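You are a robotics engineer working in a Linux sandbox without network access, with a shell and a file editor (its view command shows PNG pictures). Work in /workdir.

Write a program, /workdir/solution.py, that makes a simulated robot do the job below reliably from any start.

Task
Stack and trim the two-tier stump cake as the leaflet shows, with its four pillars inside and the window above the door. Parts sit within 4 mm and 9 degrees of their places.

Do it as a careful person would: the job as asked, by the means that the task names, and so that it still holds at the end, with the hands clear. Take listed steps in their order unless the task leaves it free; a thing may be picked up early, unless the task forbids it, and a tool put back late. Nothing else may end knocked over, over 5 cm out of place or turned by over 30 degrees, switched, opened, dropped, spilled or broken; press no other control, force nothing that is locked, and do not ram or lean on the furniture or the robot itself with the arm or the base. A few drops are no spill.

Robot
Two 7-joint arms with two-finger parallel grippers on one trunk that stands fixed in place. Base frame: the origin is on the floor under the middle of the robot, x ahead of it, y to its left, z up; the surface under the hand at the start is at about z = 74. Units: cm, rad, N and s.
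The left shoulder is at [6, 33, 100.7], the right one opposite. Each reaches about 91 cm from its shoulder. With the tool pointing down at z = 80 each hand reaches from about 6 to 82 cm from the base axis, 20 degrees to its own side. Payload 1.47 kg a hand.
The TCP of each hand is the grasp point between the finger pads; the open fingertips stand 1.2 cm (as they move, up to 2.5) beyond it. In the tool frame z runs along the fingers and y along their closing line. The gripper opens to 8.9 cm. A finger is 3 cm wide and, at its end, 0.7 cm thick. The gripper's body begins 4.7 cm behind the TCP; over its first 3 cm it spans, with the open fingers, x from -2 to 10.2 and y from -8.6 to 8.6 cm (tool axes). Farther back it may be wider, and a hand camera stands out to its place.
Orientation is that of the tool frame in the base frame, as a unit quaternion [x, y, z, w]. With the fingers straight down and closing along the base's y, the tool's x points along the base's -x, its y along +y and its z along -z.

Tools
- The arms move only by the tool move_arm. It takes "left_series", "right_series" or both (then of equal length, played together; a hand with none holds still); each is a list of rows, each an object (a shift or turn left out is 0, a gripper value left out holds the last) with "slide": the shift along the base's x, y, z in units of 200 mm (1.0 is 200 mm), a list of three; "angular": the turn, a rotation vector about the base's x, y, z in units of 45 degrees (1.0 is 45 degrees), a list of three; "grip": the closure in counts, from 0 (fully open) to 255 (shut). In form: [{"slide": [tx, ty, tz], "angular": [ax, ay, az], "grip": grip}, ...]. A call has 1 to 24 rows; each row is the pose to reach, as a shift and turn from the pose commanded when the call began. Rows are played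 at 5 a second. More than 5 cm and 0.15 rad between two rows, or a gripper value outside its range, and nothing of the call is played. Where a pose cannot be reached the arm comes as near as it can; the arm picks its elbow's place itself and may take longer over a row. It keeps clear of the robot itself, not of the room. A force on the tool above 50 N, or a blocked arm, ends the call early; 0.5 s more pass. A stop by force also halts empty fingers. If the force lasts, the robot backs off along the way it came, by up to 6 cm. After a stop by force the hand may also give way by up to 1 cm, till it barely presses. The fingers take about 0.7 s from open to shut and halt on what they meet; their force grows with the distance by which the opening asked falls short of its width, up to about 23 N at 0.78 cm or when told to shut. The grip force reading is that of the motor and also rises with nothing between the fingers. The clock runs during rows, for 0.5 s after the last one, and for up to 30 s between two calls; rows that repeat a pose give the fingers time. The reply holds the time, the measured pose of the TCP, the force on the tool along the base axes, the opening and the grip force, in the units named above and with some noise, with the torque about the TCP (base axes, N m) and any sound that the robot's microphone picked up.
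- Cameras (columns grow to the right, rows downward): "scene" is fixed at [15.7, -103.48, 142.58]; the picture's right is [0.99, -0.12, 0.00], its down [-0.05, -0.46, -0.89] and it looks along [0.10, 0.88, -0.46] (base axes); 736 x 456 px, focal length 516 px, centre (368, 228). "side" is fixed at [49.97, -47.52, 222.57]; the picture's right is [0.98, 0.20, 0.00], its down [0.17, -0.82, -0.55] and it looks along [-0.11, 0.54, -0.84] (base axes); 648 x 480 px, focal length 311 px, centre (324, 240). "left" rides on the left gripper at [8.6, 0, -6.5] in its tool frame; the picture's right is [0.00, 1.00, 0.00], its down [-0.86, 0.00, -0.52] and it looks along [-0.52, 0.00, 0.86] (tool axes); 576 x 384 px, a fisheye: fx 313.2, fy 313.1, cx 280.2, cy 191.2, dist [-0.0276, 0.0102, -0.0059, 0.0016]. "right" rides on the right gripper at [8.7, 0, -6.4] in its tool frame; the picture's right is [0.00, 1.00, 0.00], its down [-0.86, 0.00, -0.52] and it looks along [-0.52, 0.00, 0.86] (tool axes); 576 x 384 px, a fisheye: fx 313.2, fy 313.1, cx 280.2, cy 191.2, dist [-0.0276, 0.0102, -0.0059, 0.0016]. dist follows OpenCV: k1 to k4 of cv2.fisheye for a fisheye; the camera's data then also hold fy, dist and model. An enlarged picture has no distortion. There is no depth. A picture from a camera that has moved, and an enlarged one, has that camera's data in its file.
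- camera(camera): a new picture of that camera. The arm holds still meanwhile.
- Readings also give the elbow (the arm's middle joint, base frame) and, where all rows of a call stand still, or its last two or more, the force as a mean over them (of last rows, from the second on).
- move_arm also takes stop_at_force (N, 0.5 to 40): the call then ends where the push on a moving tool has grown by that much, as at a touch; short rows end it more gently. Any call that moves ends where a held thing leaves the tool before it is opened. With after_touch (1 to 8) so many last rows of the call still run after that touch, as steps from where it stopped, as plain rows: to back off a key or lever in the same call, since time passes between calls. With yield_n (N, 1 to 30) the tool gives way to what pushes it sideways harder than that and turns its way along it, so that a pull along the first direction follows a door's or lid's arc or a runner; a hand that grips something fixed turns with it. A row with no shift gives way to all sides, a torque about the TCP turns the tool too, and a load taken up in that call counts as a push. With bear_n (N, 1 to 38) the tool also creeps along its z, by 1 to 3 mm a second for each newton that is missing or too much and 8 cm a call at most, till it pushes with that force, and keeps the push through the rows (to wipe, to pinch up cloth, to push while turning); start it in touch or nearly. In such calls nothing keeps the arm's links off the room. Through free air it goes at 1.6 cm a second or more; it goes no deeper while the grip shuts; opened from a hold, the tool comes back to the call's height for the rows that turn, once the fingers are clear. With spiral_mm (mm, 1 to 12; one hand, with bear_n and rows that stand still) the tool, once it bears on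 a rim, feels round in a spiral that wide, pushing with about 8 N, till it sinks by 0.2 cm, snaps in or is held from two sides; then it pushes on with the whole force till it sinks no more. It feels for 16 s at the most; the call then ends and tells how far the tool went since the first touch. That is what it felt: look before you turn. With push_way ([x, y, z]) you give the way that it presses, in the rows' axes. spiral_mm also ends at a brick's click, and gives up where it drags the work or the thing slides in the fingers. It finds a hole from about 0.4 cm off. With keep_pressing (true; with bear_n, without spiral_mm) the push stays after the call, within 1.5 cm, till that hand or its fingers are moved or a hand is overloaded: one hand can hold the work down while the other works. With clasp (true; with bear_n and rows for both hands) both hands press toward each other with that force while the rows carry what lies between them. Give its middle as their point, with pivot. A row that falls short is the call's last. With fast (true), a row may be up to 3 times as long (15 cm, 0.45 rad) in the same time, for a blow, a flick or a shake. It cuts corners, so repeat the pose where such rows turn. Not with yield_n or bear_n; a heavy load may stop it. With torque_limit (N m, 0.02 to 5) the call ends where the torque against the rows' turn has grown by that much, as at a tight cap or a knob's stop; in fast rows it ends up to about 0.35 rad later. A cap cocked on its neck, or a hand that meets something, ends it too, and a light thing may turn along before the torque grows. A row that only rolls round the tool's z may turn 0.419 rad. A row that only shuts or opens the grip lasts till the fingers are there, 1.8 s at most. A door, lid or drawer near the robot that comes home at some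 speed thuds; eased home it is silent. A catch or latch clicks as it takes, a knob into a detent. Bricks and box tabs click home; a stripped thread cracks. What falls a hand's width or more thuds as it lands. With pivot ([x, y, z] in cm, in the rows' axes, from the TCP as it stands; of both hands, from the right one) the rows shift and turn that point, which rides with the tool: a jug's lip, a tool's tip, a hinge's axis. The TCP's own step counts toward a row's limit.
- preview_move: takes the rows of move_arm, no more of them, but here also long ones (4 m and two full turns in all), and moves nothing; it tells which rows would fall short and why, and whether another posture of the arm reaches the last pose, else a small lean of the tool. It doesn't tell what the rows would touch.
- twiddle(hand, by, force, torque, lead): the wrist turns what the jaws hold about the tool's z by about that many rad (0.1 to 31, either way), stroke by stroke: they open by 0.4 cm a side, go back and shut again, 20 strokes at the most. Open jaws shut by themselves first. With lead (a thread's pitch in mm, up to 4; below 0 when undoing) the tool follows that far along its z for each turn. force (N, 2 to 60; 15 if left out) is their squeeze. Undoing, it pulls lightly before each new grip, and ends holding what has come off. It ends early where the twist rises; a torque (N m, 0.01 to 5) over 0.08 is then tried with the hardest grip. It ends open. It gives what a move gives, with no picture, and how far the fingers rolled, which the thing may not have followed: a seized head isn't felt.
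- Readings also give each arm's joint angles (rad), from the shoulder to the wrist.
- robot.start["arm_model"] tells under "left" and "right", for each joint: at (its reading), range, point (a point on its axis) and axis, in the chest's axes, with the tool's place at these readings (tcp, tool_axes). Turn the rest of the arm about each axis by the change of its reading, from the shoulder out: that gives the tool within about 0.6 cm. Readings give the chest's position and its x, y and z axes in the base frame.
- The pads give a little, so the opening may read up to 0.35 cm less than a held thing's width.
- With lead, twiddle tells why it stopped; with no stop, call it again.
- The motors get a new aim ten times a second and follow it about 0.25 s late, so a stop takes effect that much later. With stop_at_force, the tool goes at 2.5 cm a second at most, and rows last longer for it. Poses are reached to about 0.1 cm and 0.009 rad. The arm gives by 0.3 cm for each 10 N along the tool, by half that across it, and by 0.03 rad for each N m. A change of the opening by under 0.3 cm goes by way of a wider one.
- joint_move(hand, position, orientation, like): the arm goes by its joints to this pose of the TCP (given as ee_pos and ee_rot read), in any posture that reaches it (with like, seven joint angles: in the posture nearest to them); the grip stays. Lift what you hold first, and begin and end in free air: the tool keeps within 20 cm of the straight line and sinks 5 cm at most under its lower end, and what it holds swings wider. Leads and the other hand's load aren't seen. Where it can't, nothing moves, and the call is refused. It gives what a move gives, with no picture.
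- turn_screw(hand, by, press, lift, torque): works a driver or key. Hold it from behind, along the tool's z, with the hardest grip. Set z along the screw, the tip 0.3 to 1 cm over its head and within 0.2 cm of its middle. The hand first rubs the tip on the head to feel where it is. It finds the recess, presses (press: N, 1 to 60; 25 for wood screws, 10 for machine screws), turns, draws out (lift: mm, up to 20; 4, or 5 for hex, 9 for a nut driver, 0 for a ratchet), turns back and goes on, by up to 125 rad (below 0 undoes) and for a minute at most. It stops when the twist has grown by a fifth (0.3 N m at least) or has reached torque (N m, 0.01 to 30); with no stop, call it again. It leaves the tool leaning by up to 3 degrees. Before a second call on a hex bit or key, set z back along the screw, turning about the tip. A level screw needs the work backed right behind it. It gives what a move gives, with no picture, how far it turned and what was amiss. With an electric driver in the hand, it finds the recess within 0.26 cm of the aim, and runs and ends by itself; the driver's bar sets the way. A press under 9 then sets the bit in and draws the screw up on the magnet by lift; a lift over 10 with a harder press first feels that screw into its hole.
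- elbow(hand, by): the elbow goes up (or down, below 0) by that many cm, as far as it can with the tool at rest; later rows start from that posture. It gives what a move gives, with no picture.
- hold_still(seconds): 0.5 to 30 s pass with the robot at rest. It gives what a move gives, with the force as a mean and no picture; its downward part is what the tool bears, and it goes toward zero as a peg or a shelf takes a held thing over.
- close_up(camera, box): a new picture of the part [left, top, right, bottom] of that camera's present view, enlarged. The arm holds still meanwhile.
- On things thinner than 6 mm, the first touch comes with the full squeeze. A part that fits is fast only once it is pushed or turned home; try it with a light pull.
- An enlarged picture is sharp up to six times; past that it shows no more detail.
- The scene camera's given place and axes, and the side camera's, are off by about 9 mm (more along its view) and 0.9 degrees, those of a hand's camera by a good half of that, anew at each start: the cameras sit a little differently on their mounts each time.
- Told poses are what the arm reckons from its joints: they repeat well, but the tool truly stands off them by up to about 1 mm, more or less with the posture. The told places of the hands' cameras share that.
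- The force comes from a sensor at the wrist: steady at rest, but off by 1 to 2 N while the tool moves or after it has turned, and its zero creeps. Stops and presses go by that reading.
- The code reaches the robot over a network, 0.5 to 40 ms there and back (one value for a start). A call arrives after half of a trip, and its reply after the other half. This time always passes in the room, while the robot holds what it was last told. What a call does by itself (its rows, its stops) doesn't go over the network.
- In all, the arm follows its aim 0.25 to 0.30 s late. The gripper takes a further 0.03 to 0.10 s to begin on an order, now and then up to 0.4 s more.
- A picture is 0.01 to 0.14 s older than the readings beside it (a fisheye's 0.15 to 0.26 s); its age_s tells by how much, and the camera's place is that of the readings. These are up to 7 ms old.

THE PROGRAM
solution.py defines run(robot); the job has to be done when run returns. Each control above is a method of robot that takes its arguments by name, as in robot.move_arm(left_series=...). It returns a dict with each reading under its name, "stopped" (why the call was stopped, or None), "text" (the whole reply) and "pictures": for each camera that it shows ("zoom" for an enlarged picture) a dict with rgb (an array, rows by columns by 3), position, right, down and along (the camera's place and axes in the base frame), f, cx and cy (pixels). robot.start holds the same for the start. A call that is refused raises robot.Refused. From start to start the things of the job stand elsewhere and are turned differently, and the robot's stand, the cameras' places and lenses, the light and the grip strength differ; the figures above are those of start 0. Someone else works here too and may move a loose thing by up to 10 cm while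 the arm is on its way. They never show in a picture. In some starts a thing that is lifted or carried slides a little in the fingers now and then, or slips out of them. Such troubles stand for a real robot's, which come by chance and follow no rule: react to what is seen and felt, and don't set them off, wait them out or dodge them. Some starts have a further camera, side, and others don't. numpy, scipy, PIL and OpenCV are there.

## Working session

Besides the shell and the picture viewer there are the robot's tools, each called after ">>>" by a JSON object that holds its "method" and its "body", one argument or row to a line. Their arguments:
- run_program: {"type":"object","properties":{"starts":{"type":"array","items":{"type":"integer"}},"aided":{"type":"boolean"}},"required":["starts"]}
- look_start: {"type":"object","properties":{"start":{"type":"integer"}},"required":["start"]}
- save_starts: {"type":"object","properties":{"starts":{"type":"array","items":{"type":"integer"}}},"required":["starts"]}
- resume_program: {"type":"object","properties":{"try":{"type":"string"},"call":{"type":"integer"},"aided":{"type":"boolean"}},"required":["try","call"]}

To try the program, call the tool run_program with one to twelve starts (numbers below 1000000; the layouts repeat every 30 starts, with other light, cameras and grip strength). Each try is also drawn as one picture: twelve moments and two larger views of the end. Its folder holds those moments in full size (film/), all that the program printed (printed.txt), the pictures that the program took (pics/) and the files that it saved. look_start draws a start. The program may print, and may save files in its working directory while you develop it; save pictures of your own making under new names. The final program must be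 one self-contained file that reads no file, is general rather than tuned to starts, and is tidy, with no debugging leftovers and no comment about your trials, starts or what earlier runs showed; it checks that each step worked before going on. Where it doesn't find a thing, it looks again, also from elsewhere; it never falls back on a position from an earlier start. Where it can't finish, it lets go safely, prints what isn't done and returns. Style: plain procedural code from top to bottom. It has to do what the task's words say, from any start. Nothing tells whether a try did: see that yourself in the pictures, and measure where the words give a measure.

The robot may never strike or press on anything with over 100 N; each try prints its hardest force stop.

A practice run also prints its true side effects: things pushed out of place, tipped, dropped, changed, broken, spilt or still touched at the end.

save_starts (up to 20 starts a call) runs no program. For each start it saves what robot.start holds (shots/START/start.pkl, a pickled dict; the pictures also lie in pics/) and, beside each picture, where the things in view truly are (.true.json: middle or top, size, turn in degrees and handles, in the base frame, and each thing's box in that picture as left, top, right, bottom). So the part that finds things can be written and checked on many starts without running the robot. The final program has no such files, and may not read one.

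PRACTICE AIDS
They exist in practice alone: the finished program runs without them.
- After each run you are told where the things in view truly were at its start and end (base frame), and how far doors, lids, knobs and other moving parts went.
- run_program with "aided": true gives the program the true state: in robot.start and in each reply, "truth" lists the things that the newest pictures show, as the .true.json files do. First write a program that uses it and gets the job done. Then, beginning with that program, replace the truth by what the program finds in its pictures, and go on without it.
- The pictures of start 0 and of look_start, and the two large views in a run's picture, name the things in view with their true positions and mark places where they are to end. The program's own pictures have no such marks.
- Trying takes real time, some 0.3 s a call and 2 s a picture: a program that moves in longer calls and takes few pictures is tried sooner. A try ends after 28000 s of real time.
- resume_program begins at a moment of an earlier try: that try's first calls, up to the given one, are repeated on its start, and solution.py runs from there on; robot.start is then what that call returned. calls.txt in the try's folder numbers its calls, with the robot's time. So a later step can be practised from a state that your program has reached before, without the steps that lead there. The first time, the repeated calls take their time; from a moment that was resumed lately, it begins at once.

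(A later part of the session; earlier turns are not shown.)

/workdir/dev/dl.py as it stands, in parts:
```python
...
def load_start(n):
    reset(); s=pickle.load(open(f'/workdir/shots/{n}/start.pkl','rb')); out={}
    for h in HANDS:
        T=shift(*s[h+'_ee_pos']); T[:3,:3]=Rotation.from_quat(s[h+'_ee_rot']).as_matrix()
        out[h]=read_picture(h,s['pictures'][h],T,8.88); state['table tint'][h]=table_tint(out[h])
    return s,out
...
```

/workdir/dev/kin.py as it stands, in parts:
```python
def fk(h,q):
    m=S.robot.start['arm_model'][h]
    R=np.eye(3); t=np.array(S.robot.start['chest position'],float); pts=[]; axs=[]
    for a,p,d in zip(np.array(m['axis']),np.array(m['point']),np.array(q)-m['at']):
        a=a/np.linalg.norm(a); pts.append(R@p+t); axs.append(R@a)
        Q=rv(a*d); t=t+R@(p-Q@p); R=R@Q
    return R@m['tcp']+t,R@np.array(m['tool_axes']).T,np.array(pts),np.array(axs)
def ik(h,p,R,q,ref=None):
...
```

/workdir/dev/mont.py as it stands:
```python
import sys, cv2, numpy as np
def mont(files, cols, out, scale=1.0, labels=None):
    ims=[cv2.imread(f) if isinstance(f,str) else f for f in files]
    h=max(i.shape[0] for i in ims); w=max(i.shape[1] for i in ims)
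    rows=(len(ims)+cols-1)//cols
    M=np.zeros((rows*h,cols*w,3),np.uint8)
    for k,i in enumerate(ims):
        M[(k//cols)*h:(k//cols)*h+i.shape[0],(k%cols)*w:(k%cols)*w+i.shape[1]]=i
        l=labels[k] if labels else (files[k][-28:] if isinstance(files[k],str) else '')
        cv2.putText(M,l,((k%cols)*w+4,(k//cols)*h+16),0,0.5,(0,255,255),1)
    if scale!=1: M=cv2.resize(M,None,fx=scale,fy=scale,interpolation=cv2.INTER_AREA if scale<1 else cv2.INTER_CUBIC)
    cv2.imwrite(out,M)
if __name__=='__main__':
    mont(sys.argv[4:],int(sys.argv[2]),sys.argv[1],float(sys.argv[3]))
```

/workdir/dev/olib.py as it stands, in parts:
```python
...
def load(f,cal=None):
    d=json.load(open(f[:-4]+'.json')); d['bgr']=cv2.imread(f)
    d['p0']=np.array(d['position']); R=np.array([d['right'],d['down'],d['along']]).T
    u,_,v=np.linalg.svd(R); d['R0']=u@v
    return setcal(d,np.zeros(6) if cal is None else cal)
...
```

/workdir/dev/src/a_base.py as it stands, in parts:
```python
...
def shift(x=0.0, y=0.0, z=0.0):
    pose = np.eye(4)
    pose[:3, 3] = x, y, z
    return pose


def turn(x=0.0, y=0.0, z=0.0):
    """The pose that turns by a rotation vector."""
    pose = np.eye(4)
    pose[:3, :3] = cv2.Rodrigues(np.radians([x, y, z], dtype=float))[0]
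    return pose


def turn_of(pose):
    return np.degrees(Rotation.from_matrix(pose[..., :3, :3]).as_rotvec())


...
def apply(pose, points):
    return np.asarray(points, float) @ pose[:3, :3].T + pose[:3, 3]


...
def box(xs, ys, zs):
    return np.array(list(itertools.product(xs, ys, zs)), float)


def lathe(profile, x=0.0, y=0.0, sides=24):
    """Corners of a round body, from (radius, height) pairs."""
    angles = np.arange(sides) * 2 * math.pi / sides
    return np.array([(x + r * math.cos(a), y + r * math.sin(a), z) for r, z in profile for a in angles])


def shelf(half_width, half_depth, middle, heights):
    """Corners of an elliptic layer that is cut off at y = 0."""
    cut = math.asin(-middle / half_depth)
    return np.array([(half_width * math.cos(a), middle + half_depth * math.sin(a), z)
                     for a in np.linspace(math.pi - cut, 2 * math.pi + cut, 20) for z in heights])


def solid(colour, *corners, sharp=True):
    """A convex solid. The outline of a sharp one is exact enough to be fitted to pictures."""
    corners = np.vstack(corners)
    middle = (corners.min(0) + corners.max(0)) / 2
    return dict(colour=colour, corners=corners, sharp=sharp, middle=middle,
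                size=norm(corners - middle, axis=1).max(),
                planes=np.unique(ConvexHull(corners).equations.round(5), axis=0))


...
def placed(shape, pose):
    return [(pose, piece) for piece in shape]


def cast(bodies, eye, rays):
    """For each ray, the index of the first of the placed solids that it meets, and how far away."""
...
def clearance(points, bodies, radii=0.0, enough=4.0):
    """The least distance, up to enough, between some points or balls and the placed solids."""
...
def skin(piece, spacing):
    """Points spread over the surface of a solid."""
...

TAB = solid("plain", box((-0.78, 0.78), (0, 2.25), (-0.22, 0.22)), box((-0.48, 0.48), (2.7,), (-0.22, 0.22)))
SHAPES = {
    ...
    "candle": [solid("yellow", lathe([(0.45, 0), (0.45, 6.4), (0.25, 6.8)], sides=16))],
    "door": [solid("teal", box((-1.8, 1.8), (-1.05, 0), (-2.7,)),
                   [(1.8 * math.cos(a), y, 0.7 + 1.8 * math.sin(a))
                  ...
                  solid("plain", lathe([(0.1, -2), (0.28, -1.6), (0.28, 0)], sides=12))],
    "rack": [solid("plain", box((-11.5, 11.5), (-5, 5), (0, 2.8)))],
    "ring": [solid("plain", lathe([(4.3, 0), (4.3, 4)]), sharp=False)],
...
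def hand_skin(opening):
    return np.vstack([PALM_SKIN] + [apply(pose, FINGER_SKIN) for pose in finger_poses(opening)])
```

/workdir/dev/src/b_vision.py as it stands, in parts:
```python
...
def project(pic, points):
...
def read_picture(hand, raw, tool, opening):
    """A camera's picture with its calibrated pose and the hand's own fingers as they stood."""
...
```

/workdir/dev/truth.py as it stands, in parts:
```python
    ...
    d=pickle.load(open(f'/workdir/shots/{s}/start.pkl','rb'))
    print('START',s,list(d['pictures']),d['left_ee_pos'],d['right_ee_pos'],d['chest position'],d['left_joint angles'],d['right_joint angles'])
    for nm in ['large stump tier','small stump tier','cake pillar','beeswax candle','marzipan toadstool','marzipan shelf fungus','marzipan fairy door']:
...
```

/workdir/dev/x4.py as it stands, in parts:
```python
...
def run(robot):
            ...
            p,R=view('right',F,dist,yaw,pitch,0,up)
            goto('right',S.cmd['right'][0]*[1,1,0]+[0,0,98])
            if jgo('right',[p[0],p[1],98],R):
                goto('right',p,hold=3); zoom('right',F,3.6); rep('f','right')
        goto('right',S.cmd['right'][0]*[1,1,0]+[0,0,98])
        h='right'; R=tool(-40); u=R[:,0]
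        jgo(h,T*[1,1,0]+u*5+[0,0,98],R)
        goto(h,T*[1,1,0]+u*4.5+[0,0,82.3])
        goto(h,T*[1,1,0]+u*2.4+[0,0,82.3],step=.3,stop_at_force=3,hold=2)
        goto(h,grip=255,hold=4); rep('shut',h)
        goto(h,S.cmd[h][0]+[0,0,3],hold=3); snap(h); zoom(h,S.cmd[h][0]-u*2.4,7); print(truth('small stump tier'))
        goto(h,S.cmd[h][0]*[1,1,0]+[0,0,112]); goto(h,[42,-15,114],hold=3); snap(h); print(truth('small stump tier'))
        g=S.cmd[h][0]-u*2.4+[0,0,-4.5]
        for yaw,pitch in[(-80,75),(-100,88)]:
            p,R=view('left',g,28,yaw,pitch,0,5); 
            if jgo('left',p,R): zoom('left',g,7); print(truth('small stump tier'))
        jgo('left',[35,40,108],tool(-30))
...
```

View /workdir/pics/m1.png

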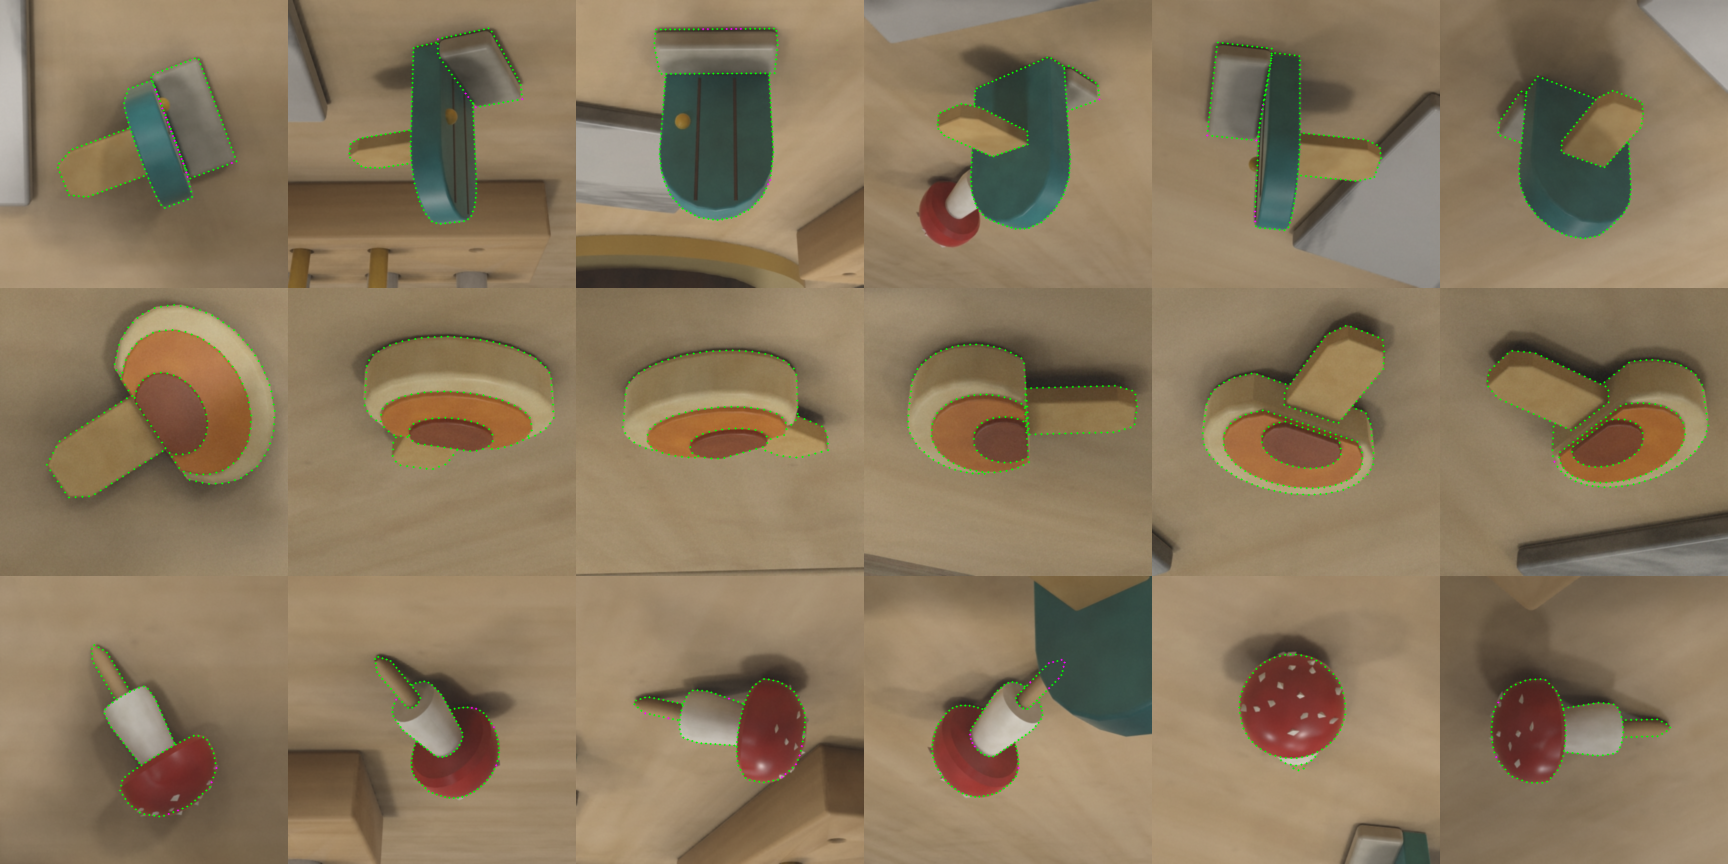

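```bash
cd /workdir/dev && python3 - <<'EOF'
import re
s=open('src/a_base.py').read()
a=s.index('def shelf('); b=s.index('def solid(')
s=s[:a]+'''def shelf(half_width, half_depth, middle, layers):
    """Corners of an elliptic plate that is cut off at y = 0, from (height, inset) pairs."""
    cut = math.asin(-middle / half_depth)
    return np.array([((half_width - inset) * math.cos(a), middle + (half_depth - inset) * math.sin(a), z)
                     for a in np.linspace(math.pi - cut, 2 * math.pi + cut, 20) for z, inset in layers])


'''+s[b:]
a=s.index('    "door": ['); b=s.index('    "rack": [')
s=s[:a]+'''    "door": [solid("teal", box((-1.79, 1.79), (-0.93, 0), (-2.7,)),
                   [(1.79 * math.cos(a), y, 0.71 + 1.79 * math.sin(a))
                    for a in np.linspace(0, math.pi, 11) for y in (-0.93, 0)]),
             solid("plain", box((-1.98, 1.98), (-2.77, -0.95), (-2.7, -2.07))), TAB],
    "fungus": [solid("orange", shelf(1.9, 1.43, -1.01, ((0.61, 0), (0.74, 0)))),
               solid("rust", shelf(1.06, 0.8, -0.56, ((0.74, 0), (0.88, 0)))),
               solid("plain", shelf(2.38, 1.79, -1.27, ((-0.55, 0.05), (-0.5, 0), (0.48, 0), (0.61, 0.13)))), TAB],
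    "toadstool": [solid("red", lathe([(1.38, 2.19), (1.61, 2.44), (1.58, 2.89), (1.39, 3.39), (0.89, 3.79), (0.1, 3.93)])),
                  solid("white", lathe([(0.81, 0), (0.86, 0.5), (0.62, 2.19)], sides=16)),
                  solid("plain", lathe([(0.06, -2.13), (0.28, -1.71), (0.28, 0)], sides=12))],
'''+s[b:]
s=s.replace('box((-0.78, 0.78), (0, 2.25), (-0.22, 0.22)), box((-0.48, 0.48), (2.7,), (-0.22, 0.22))','box((-0.79, 0.79), (0, 2.3), (-0.23, 0.23)), box((-0.5, 0.5), (2.81,), (-0.23, 0.23))')
open('src/a_base.py','w').write(s)
import pickle,numpy as np
np.set_printoptions(precision=2,suppress=True,linewidth=160)
for n in (0,7):
    st=pickle.load(open(f'../shots/{n}/start.pkl','rb'))
    print([k for k in st if k not in('pictures',)], st['chest position'])
    for h in('left','right'):
        m=st['arm_model'][h]; print(h,np.array(m['at']),np.array(m['range']).T.tolist()); print(np.array(m['point']).tolist(),np.array(m['axis'])[0],m['tcp'])
print({k:(v if k!='rgb' else v.shape) for k,v in st['pictures']['left'].items()})
L,_=pickle.load(open('../runs/006_start1/log.pkl','rb'))
seen=set()
for n,kw,r,_,t in L:
    k=(n,bool(r['stopped']))
    if k not in seen: seen.add(k); print(n,list(r.keys()),r['stopped'], r['text'][-300:] if r['stopped'] else '')
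EOF
cat truth.py; python3 -c "
import json; d=json.load(open('/workdir/shots/5/pics/000_side.true.json')); print(d if isinstance(d,list) else d.keys())" | cut -c1-2500
```

```text
['stopped', 'text', 'time_s', 'left_ee_pos', 'left_ee_rot', 'left_wrist_force', 'left_ft_torque', 'left_opening', 'left_grip_force', 'left_joint angles', 'left_elbow', 'right_ee_pos', 'right_ee_rot', 'right_wrist_force', 'right_ft_torque', 'right_opening', 'right_grip_force', 'right_joint angles', 'right_elbow', 'chest position', 'chest axes', 'arm_model'] [0.02, 0.0, 100.7]
left [-1.51 -0.28  1.1   1.79  0.25  1.48  2.69] [[-3.05433, -2.02458, -3.05433, -0.05236, -3.05433, -1.65806, -3.05433], [3.05433, 2.05949, 3.05433, 3.15905, 3.05433, 3.10669, 3.05433]]
[[6.0, 33.0, 0.0], [6.0, 33.0, 0.0], [5.54, 24.92, 28.16], [10.34, 26.94, 28.82], [42.45, 40.44, 33.29], [42.45, 40.44, 33.29], [49.29, 43.75, 23.58]] [ 0.  0. -1.] [49.29, 43.73, 8.6]
right [ 0.45  0.14  0.25  1.45 -0.04  1.55 -2.45] [[-3.05433, -2.02458, -3.05433, -0.05236, -3.05433, -1.65806, -3.05433], [3.05433, 2.05949, 3.05433, 3.15905, 3.05433, 3.10669, 3.05433]]
[[6.0, -33.0, 0.0], [6.0, -33.0, 0.0], [9.81, -31.16, 28.99], [13.79, -27.82, 28.26], [40.42, -6.03, 35.27], [40.42, -6.03, 35.27], [46.27, -1.18, 25.56]] [0. 0. 1.] [46.26, -1.19, 10.59]
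['stopped', 'text', 'time_s', 'left_ee_pos', 'left_ee_rot', 'left_wrist_force', 'left_ft_torque', 'left_opening', 'left_grip_force', 'left_joint angles', 'left_elbow', 'right_ee_pos', 'right_ee_rot', 'right_wrist_force', 'right_ft_torque', 'right_opening', 'right_grip_force', 'right_joint angles', 'right_elbow', 'chest position', 'chest axes', 'arm_model'] [-0.02, -0.01, 100.7]
left [ 1.32 -0.66 -0.79  2.22 -0.45  1.43 -2.42] [[-3.05433, -2.02458, -3.05433, -0.05236, -3.05433, -1.65806, -3.05433], [3.05433, 2.05949, 3.05433, 3.15905, 3.05433, 3.10669, 3.05433]]
[[6.0, 33.0, 0.0], [6.0, 33.0, 0.0], [1.58, 50.45, 23.11], [5.9, 48.53, 25.4], [34.39, 28.14, 27.84], [34.39, 28.14, 27.84], [40.15, 23.1, 18.18]] [ 0.  0. -1.] [40.21, 23.05, 3.2]
right [ 0.79 -0.25 -0.12  2.   -0.03  1.39 -2.46] [[-3.05433, -2.02458, -3.05433, -0.05236, -3.05433, -1.65806, -3.05433], [3.05433, 2.05949, 3.05433, 3.15905, 3.05433, 3.10669, 3.05433]]
[[6.0, -33.0, 0.0], [6.0, -33.0, 0.0], [0.89, -38.19, 28.38], [4.89, -35.05, 29.68], [32.35, -13.21, 31.12], [32.35, -13.21, 31.12], [38.27, -8.44, 21.42]] [0. 0. 1.] [38.27, -8.44, 6.44]
{'position': array([ 31.54,  23.12, 110.31]), 'right': array([-0.,  1., -0.]), 'down': array([0.85, 0.  , 0.52]), 'along': array([ 0.52, -0.  , -0.85]), 'f': 313.2, 'cx': 280.2, 'cy': 191.2, 'fy': 313.1, 'dist': array([-0.03,  0.01, -0.01,  0.  ]), 'model': 'fisheye', 'age_s': 0.204, 'rgb': (384, 576, 3)}
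joint_move ['stopped', 'text', 'time_s', 'left_ee_pos', 'left_ee_rot', 'left_wrist_force', 'left_ft_torque', 'left_opening', 'left_grip_force', 'left_joint angles', 'left_elbow', 'right_ee_pos', 'right_ee_rot', 'right_wrist_force', 'right_ft_torque', 'right_opening', 'right_grip_force', 'right_joint angles', 'right_elbow', 'chest position', 'chest axes', 'truth', 'pictures'] None 
hold_still ['stopped', 'text', 'time_s', 'left_ee_pos', 'left_ee_rot', 'left_wrist_force', 'left_mean force', 'left_ft_torque', 'left_opening', 'left_grip_force', 'left_joint angles', 'left_elbow', 'right_ee_pos', 'right_ee_rot', 'right_wrist_force', 'right_mean force', 'right_ft_torque', 'right_opening', 'right_grip_force', 'right_joint angles', 'right_elbow', 'chest position', 'chest axes', 'truth', 'pictures'] None 
move_arm ['stopped', 'text', 'time_s', 'left_ee_pos', 'left_ee_rot', 'left_wrist_force', 'left_ft_torque', 'left_opening', 'left_grip_force', 'left_joint angles', 'left_elbow', 'right_ee_pos', 'right_ee_rot', 'right_wrist_force', 'right_ft_torque', 'right_opening', 'right_grip_force', 'right_joint angles', 'right_elbow', "right joints allow a turn about the tool's z of", 'chest position', 'chest axes', 'truth', 'pictures'] None 
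close_up ['stopped', 'text', '5.45 times; it has an f, cx and cy of its own', 'truth', 'pictures'] None 
camera ['stopped', 'text', 'taken', 'truth', 'pictures'] None 
move_arm ['stopped', 'text', 'time_s', 'left_ee_pos', 'left_ee_rot', 'left_wrist_force', 'left_ft_torque', 'left_opening', 'left_grip_force', 'left_joint angles', 'left_elbow', 'right_ee_pos', 'right_ee_rot', 'right_wrist_force', 'right_ft_torque', 'right_opening', 'right_grip_force', 'right_joint angles', 'right_elbow', "left joints allow a turn about the tool's z of", 'chest position', 'chest axes', 'stopped in row 1 (left hand)', 'truth', 'pictures'] stopped in row 1 (left hand): the force on the tool changed by as much as was asked; the commanded pose now lies on the row's line, as far along as the tool got about the tool's z of: [5.934, -0.698]
chest position: [0.0, -0.02, 100.69]
chest axes: [[1.0, 0.0, 0.0], [0.0, 1.0, 0.0], [0.0, 0.0, 1.0]]
stopped in row 1 (left hand): the force on the tool changed by as much as was asked; the commanded pose now lies on the row's line, as far along as the tool got
import json,glob,pickle
for s in range(20):
    T={}
    for f in glob.glob(f'/workdir/shots/{s}/pics/*.true.json'):
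        for t in json.load(open(f))['things']:
            T[(t['name'],tuple(t['centre']))]=t
    d=pickle.load(open(f'/workdir/shots/{s}/start.pkl','rb'))
    print('START',s,list(d['pictures']),d['left_ee_pos'],d['right_ee_pos'],d['chest position'],d['left_joint angles'],d['right_joint angles'])
    for nm in ['large stump tier','small stump tier','cake pillar','beeswax candle','marzipan toadstool','marzipan shelf fungus','marzipan fairy door']:
        ts=[t for k,t in T.items() if k[0]==nm]
        if nm in('cake pillar','beeswax candle'): ts=sorted(ts,key=lambda t:t['centre'][1]); ts=[ts[0],ts[-1]]
        print('  ',nm[-8:],' | '.join(f"{t['centre']} y{t['yaw']:.0f} t{t['tilt']}" for t in ts))
dict_keys(['time_s', 'things'])
```

```bash
cd /workdir/dev/src && cat > c_arm.py <<'EOF'


# ---------------------------------------------------------------- the arms

def call(control, **arguments):
    reply = getattr(state["robot"], control)(**arguments)
    state["readings"].update(reply)
    return reply


def tool_of(hand):
    pose = shift(*(state["readings"][hand + "_ee_pos"] + state["offset"][hand]))
    pose[:3, :3] = Rotation.from_quat(state["readings"][hand + "_ee_rot"]).as_matrix()
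    return pose


def joints_of(hand):
    return np.array(state["readings"][hand + "_joint angles"], float)


def opening_of(hand):
    return float(np.clip(state["readings"][hand + "_opening"], 0, FULL_OPEN))


def read_arm(start, hand):
    """The arm's joints as screws in the base frame."""
    model, chest = start["arm_model"][hand], shift(*start["chest position"])
    chest[:3, :3] = np.transpose(start["chest axes"])
    axes = np.array(model["axis"]) @ chest[:3, :3].T
    axes /= norm(axes, axis=1, keepdims=True)
    points, screws, tool = apply(chest, model["point"]), np.zeros((7, 4, 4)), shift(*model["tcp"])
    screws[:, :3, :3] = [np.cross(np.eye(3), axis) for axis in axes]
    screws[:, :3, 3] = np.cross(points, axes)
    tool[:3, :3] = Rotation.from_matrix(np.transpose(model["tool_axes"])).as_matrix()
    return dict(axes=axes, points=points, screws=screws, tool=chest @ tool,
                at=np.array(model["at"]), limits=np.array(model["range"]).T)


def forward(hand, joints):
    """Tool poses, joint places and joint axes for rows of joint angles."""
    arm = state["arm"][hand]
    pose, points, axes = np.tile(np.eye(4), (len(joints), 1, 1)), [], []
    for k, screw in enumerate(arm["screws"]):
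        points.append(pose[:, :3, :3] @ arm["points"][k] + pose[:, :3, 3])
        axes.append(pose[:, :3, :3] @ arm["axes"][k])
        angle = (joints[:, k] - arm["at"][k])[:, None, None]
        pose = pose @ (np.eye(4) + np.sin(angle) * screw + (1 - np.cos(angle)) * (screw @ screw))
    return pose @ arm["tool"], np.stack(points, 1), np.stack(axes, 1)


def postures(hand, poses, like=None):
    """Elbow-up joint angles for tool poses, and how awkward each is (infinite if out of reach)."""
    arm, poses = state["arm"][hand], np.array(poses)
    low, high = arm["limits"]
    joints = np.tile([0, 0, 0, 1.8, 0, 1.5, 0] if like is None else like, (len(poses), 1))
    if like is None:
        wrist = poses[:, :3, 3] - 20 * poses[:, :3, 2] - arm["points"][0]
        joints[:, 0] = np.arctan2(wrist[:, 1], np.maximum(wrist[:, 0], 5)) * np.sign(arm["axes"][0, 2])
    rest, ease = joints.copy(), np.array([0.1, 0, 1, 0, 0.1, 0, 0])
    for step in range(36):
        tools, points, axes = forward(hand, joints)
        rolling = step > 12 or like is not None
        error = np.hstack([(poses[:, :3, 3] - tools[:, :3, 3]) / 30,
                           np.radians(turn_of(poses @ inv(tools))) if rolling
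                           else np.cross(tools[:, :3, 2], poses[:, :3, 2])])
        if step == 12 and like is None:
            joints[:, 6] += np.radians(turn_of(poses @ inv(tools)) * axes[:, 6]).sum(1)
            joints[:, 6] = (joints[:, 6] + math.pi) % (2 * math.pi) - math.pi
            continue
        slopes = np.concatenate([np.cross(axes, tools[:, None, :3, 3] - points) / 30, axes], 2)
        inward = np.clip(joints, low + 0.35, high - 0.35) - joints
        firm = 1e4 if step > 20 else 300
        normal = firm * slopes @ slopes.transpose(0, 2, 1) + np.eye(7) * (ease + 8 * (inward != 0) + 1.5)[:, None]
        push = firm * (slopes @ error[..., None])[..., 0] + ease * (rest - joints) + 8 * inward
        change = np.linalg.solve(normal, push[..., None])[..., 0]
        joints = joints + change / np.maximum(1, abs(change).max(1, keepdims=True) / 0.35)
    margin = np.minimum(joints - low, high - joints).min(1)
    agility = np.linalg.svd(slopes, compute_uv=False)[:, -1]
    cost = 0.5 * abs(joints[:, 2]) + 6 * np.maximum(0, 0.4 - margin) + 15 * np.maximum(0, 0.25 - agility)
    return joints, np.where((norm(error, axis=1) < 0.005) & (margin > 0.12) & (agility > 0.06), cost, np.inf)


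def obstacles(*skip):
    """The solids of everything known, but for the given things and what is in a hand."""
    return [body for thing in state["things"] if thing["pose"] is not None and not thing.get("held")
            and not any(thing is other for other in skip) for body in placed(thing["shape"], thing["pose"])]


def arm_clearance(hand, joints, bodies):
    """Least distance from the forearm and wrist, taken as rows of balls, to the solids."""
    tools, points, _ = forward(hand, np.atleast_2d(joints))
    balls = [points[:, 3] + (points[:, 5] - points[:, 3]) * k for k in (0, 0.25, 0.5, 0.75, 1)]
    balls += [points[:, 6]] + [tools[:, :3, 3] - back * tools[:, :3, 2] for back in (17, 21, 25)]
    return clearance(np.vstack(balls), bodies, np.repeat([6.5] * 4 + [7.0, 5.0, 4.5, 4.5, 4.5], len(tools)))


def carried_skin(hand):
    """Points on a hand as it is now, and on what it holds, in the tool's frame."""
    held = [apply(thing["held"][1], skin(piece, 1.0)) for thing in state["things"]
            if thing.get("held") and thing["held"][0] == hand for piece in thing["shape"]]
    return np.vstack([hand_skin(opening_of(hand))] + held)


def between(start, end, spacing=2.0):
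    """Poses along the straight move from one pose to another."""
    move, spin = end[:3, 3] - start[:3, 3], turn_of(end @ inv(start))
    count = max(1, math.ceil(norm(move) / spacing), math.ceil(norm(spin) / spacing / 4))
    return [shift(*(start[:3, 3] + move * k / count)) @ turn(*(spin * k / count)) @ shift(*-start[:3, 3]) @ start
            for k in range(count + 1)]


def all_clear(poses, points, bodies, margin):
    return all(clearance(apply(pose, points), bodies, enough=margin) >= margin for pose in poses)


def slide(hand, goal, step=4.0, guard=None, settle=0, opening=None):
    """Moves the tool straight, step cm a row. Returns False if a touch or anything else stopped it."""
    here = tool_of(hand)
    move, spin = goal[:3, 3] - here[:3, 3], turn_of(goal @ inv(here))
    count = max(1, math.ceil(norm(move) / step), math.ceil(norm(spin) / 7))
    extra = {} if opening is None else {"grip": round(255 * (1 - min(opening, FULL_OPEN) / FULL_OPEN))}
    for done in range(0, count, 20):
        shares = [k / count for k in range(1, min(20, count - done) + 1)]
        shares += shares[-1:] * (settle if done + 20 >= count else 0)
        rows = [dict(slide=(move * share / 20).tolist(), angular=(spin * share / 45).tolist(), **extra) for share in shares]
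        if call("move_arm", **{hand + "_series": rows}, **({"stop_at_force": guard} if guard else {}))["stopped"]:
            return False
    return True


def set_opening(hand, opening):
    call("move_arm", **{hand + "_series": [{"grip": round(255 * (1 - min(opening, FULL_OPEN) / FULL_OPEN))}] * 2})


def arrived(hand, goal):
    error = inv(goal) @ tool_of(hand)
    return norm(error[:3, 3]) < 0.4 and norm(turn_of(error)) < 2


def raised(pose, height):
    """A pose that much higher, and nearer the middle of the table's depth."""
    return shift(np.clip(48 - pose[0, 3], -height / 2, height / 2), 0, height) @ pose


def travel(hand, goal):
    """Takes the hand to a pose through free air, lifting it on the way as needed."""
    park(HANDS[1 - HANDS.index(hand)])
    return free_move(hand, goal)


def free_move(hand, goal):
    here, now, points = tool_of(hand), joints_of(hand), carried_skin(hand)
    bodies = obstacles() + placed(PALM, tool_of(HANDS[1 - HANDS.index(hand)]))
    margins = [min(1.5, clearance(apply(pose, points), bodies) - 0.3) for pose in (here, goal)]
    (joints,), (cost,) = postures(hand, [goal])
    if cost == np.inf:
        return False
    if abs(joints - now).max() < 0.4 and all_clear(between(here, goal, 1.0), points, bodies, min(margins)):
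        if slide(hand, goal, settle=2) and arrived(hand, goal):
            return True
        here, now = tool_of(hand), joints_of(hand)
    heights = (0, 6, 12, 20)
    ups, downs = ([raised(pose, height) for height in heights] for pose in (here, goal))
    (up_joints, up_costs), (down_joints, down_costs) = postures(hand, ups, now), postures(hand, downs, joints)
    up_joints[0], up_costs[0] = now, 0
    for i, j in sorted(itertools.product(range(len(heights)), repeat=2), key=sum):
        if up_costs[i] + down_costs[j] == np.inf:
            continue
        path = np.linspace(up_joints[i], down_joints[j], 3 + int(abs(up_joints[i] - down_joints[j]).max() / 0.07))
        if (arm_clearance(hand, path, bodies) > 1 and all_clear(forward(hand, path)[0], points, bodies, 2.5)
                and all_clear(between(here, ups[i]), points, bodies, margins[0])
                and all_clear(between(downs[j], goal), points, bodies, margins[1])):
            if i and not slide(hand, ups[i]):
                return False
            try:
                reply = call("joint_move", hand=hand, position=(downs[j][:3, 3] - state["offset"][hand]).tolist(),
                             orientation=Rotation.from_matrix(downs[j][:3, :3]).as_quat().tolist(),
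                             like=down_joints[j].tolist())
            except state["robot"].Refused:
                return False
            return not reply["stopped"] and slide(hand, goal, settle=2) and arrived(hand, goal)
    return False


def park(hand):
    """Takes an idle hand up to its own side, out of the other's way."""
    side = 1 if hand == "left" else -1
    spots = [shift(33, 50 * side, 112) @ aim(heading) for heading in (-40 * side, -90 * side, 180, 90 * side)]
    if norm(tool_of(hand)[:3, 3] - spots[0][:3, 3]) > 3:
        roll = abs(postures(hand, spots)[0][:, 6] - joints_of(hand)[6])
        any(free_move(hand, spots[k]) for k in np.argsort(roll))


# ---------------------------------------------------------------- looking with a hand camera

def snap(hand):
    return read_picture(hand, call("camera", camera=hand)["pictures"][hand], tool_of(hand), opening_of(hand))


def zoom(hand, points):
    """An enlarged picture of some points, or a plain one if they don't fit into it."""
    view = dict(state["first"][hand], pose=tool_of(hand) @ LENS @ state["mount"][hand])
    size = np.array(view["rgb"].shape[1::-1])
    pixels = project(view, points).clip(0, size)
    side = max(96, np.ptp(pixels, axis=0).max() + 24)
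    if side > size[1] - 20:
        return snap(hand)
    corner = ((pixels.min(0) + pixels.max(0) - side) / 2).clip(0, size - side)
    reply = call("close_up", camera=hand, box=[int(v) for v in np.r_[corner, corner + side]])
    return read_picture(hand, reply["pictures"]["zoom"], tool_of(hand), opening_of(hand))


def corners_of(shape, pose, spread=0.0):
    corners = apply(pose, np.vstack([piece["corners"] for piece in shape]))
    return (corners[:, None] + box(*[(-spread, spread)] * 2, (0,))).reshape(-1, 3) if spread else corners


def viewpoint(target, distance, heading, pitch, roll=0.0):
    """The tool pose that shows a point from a distance, well clear of the fingers in the picture."""
    return shift(*target) @ aim(heading, pitch, roll) @ shift(*(distance * np.array([0.33, 0, -0.944]) - LENS[:3, 3]))


def go_to_best(hands, choices):
    """Takes a hand to the cheapest of some (cost, pose) choices that is in free air. Returns that hand."""
    ranked, bodies = [], obstacles()
    for hand in hands:
        joints, costs = postures(hand, [pose for _, pose in choices])
        costs += 0.5 * abs(joints - joints_of(hand)).max(1) + [cost for cost, _ in choices]
        ranked += [(costs[k], hand, k, joints[k]) for k in np.flatnonzero(costs < np.inf)]
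    tries = 0
    for _, hand, k, joints in sorted(ranked, key=lambda entry: entry[0]):
        if all_clear([choices[k][1]], carried_skin(hand), bodies, 3) and arm_clearance(hand, joints, bodies) > 2:
            if travel(hand, choices[k][1]):
                return hand
            tries += 1
            if tries == 6:
                break
    return None


def view_from_new_side(hands, points, earlier, skip=()):
    """An enlarged picture of some points, from a side that adds to the earlier pictures of them."""
    middle, bodies, choices = (points.min(0) + points.max(0)) / 2, obstacles(*skip), []
    nearest = max(19, 3 * norm(points - middle, axis=1).max())
    sights = [(middle - pic["pose"][:3, 3]) / norm(middle - pic["pose"][:3, 3]) for pic in earlier]
    probes = points[::max(1, len(points) // 24)]
    for heading, pitch, farther in itertools.product(range(0, 360, 30), (-15, 5, 22), (0, 8, 16)):
        pose = viewpoint(middle, nearest + farther, heading, pitch)
        eye = apply(pose, LENS[:3, 3])
        lengths = norm(probes - eye, axis=1)
        hidden = np.mean(cast(bodies, eye, (probes - eye) / lengths[:, None])[1] < lengths - 1.5)
        apart = min([norm((middle - eye) / norm(middle - eye) - sight) for sight in sights], default=1)
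        choices.append((8 * hidden + 6 * max(0, 0.7 - apart) + farther / 12 + abs(pitch - 5) / 30, pose))
    hand = go_to_best(hands, choices)
    return zoom(hand, points) if hand else None
EOF
cd .. && cat > t3.py <<'EOF'
from dl import *
s,pics=load_start(0); state['arm']={h:read_arm(s,h) for h in HANDS}
print(len(hand_skin(4)))
for h in HANDS:
    print(forward(h,np.array([s[h+'_joint angles']]))[0][0][:3,3],s[h+'_ee_pos'])
h='right'
for pos,p in(((55,0,85),0),((45,0,80),15),((28,-30,78),8),((72,-40,78),8),((50,-33,78),8),((30,-10,78),8),((55,5,88),38),((86,-30,78),35)):
    P=[shift(*pos)@aim(a,p) for a in range(-180,180,10)]
    t=time.time(); q,c=postures(h,P); print(pos,p,round(time.time()-t,3),' '.join('%.1f'%x if x<99 else '-' for x in c))
P=[shift(55,0,85)@aim(a,0) for a in range(0,70,6)]; q,c=postures(h,P); print(np.c_[q,c])
EOF
python3 t3.py
```

```text
723
[ 46.244  -1.163 111.271] [46.25, -1.2, 111.28]
[ 49.288  43.759 109.294] [49.3, 43.74, 109.29]
(55, 0, 85) 0 0.017 0.0 0.0 0.0 0.0 0.0 0.0 0.0 0.0 0.0 0.0 0.0 0.0 0.0 0.0 0.0 0.0 0.0 0.0 0.0 0.4 1.0 1.5 1.4 0.8 0.2 0.0 0.0 0.0 0.0 0.0 0.0 0.0 0.0 0.0 0.0 0.0
(45, 0, 80) 15 0.015 0.0 0.0 0.0 0.0 0.0 0.0 0.0 0.0 0.0 0.0 0.0 0.0 0.0 0.0 0.0 0.0 0.0 0.0 0.0 0.0 0.1 0.8 1.4 0.8 0.1 0.0 0.0 0.0 0.0 0.0 0.0 0.0 0.0 0.0 0.0 0.0
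(28, -30, 78) 8 0.015 1.4 1.4 1.4 1.5 1.5 1.6 1.6 - - - - - - - - - - - - - - - - - - - - - - - - - 1.6 1.5 1.5 1.4
(72, -40, 78) 8 0.015 1.1 1.0 0.9 0.8 0.6 0.5 0.3 0.1 0.0 0.0 0.0 0.0 0.0 0.0 0.0 0.0 0.7 1.2 1.1 0.6 0.0 0.0 0.0 0.0 0.0 0.0 0.0 0.0 0.1 0.3 0.5 0.7 0.8 1.0 1.1 1.1
(50, -33, 78) 8 0.015 0.0 0.0 0.0 0.0 0.0 0.0 0.0 0.0 0.0 0.0 0.0 0.0 0.0 0.0 0.0 0.0 0.1 1.2 2.0 1.2 0.1 0.0 0.0 0.0 0.0 0.0 0.0 0.0 0.0 0.0 0.0 0.0 0.0 0.0 0.0 0.0
(30, -10, 78) 8 0.015 0.0 0.0 0.0 0.0 0.0 0.0 0.0 0.0 0.0 0.0 0.0 0.0 0.0 0.0 0.0 0.0 0.2 0.6 0.9 1.2 1.4 1.7 3.1 2.7 1.6 1.4 1.2 0.9 0.5 0.1 0.0 0.0 0.0 0.0 0.0 0.0
(55, 5, 88) 38 0.014 - - - - - - - - - - 2.2 0.7 0.0 0.0 0.0 0.0 0.0 0.0 0.0 0.6 1.4 2.0 2.1 1.9 1.1 0.2 0.0 0.0 0.0 0.0 0.0 0.0 0.2 1.3 - -
(86, -30, 78) 35 0.014 - - - - - - - - - - - - - - 1.5 0.7 0.2 0.0 0.7 0.4 0.0 0.4 1.1 2.4 - - - - - - - - - - - -
[[ 0.593  0.523 -0.     1.674 -0.     0.945 -2.549  0.   ]
 [ 0.593  0.523  0.     1.674 -0.     0.945 -2.653  0.   ]
 [ 0.532  0.524  0.072  1.674 -0.045  0.945 -2.73   0.49 ]
 [ 0.415  0.533  0.214  1.673 -0.133  0.95  -2.779  0.853]
 [ 0.296  0.551  0.358  1.67  -0.226  0.961 -2.825  1.203]
 [ 0.177  0.582  0.506  1.665 -0.327  0.98  -2.867  1.531]
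 [ 1.047  0.595 -0.555  1.663  0.361  0.988  2.88   1.632]
 [ 0.928  0.56  -0.406  1.669  0.257  0.966  2.839  1.312]
 [ 0.81   0.537 -0.26   1.672  0.162  0.953  2.794  0.969]
 [ 0.692  0.526 -0.118  1.674  0.073  0.946  2.746  0.608]
 [ 0.593  0.522  0.     1.675 -0.     0.944  2.687  0.198]
 [ 0.593  0.522  0.     1.675 -0.     0.944  2.583  0.   ]]
```

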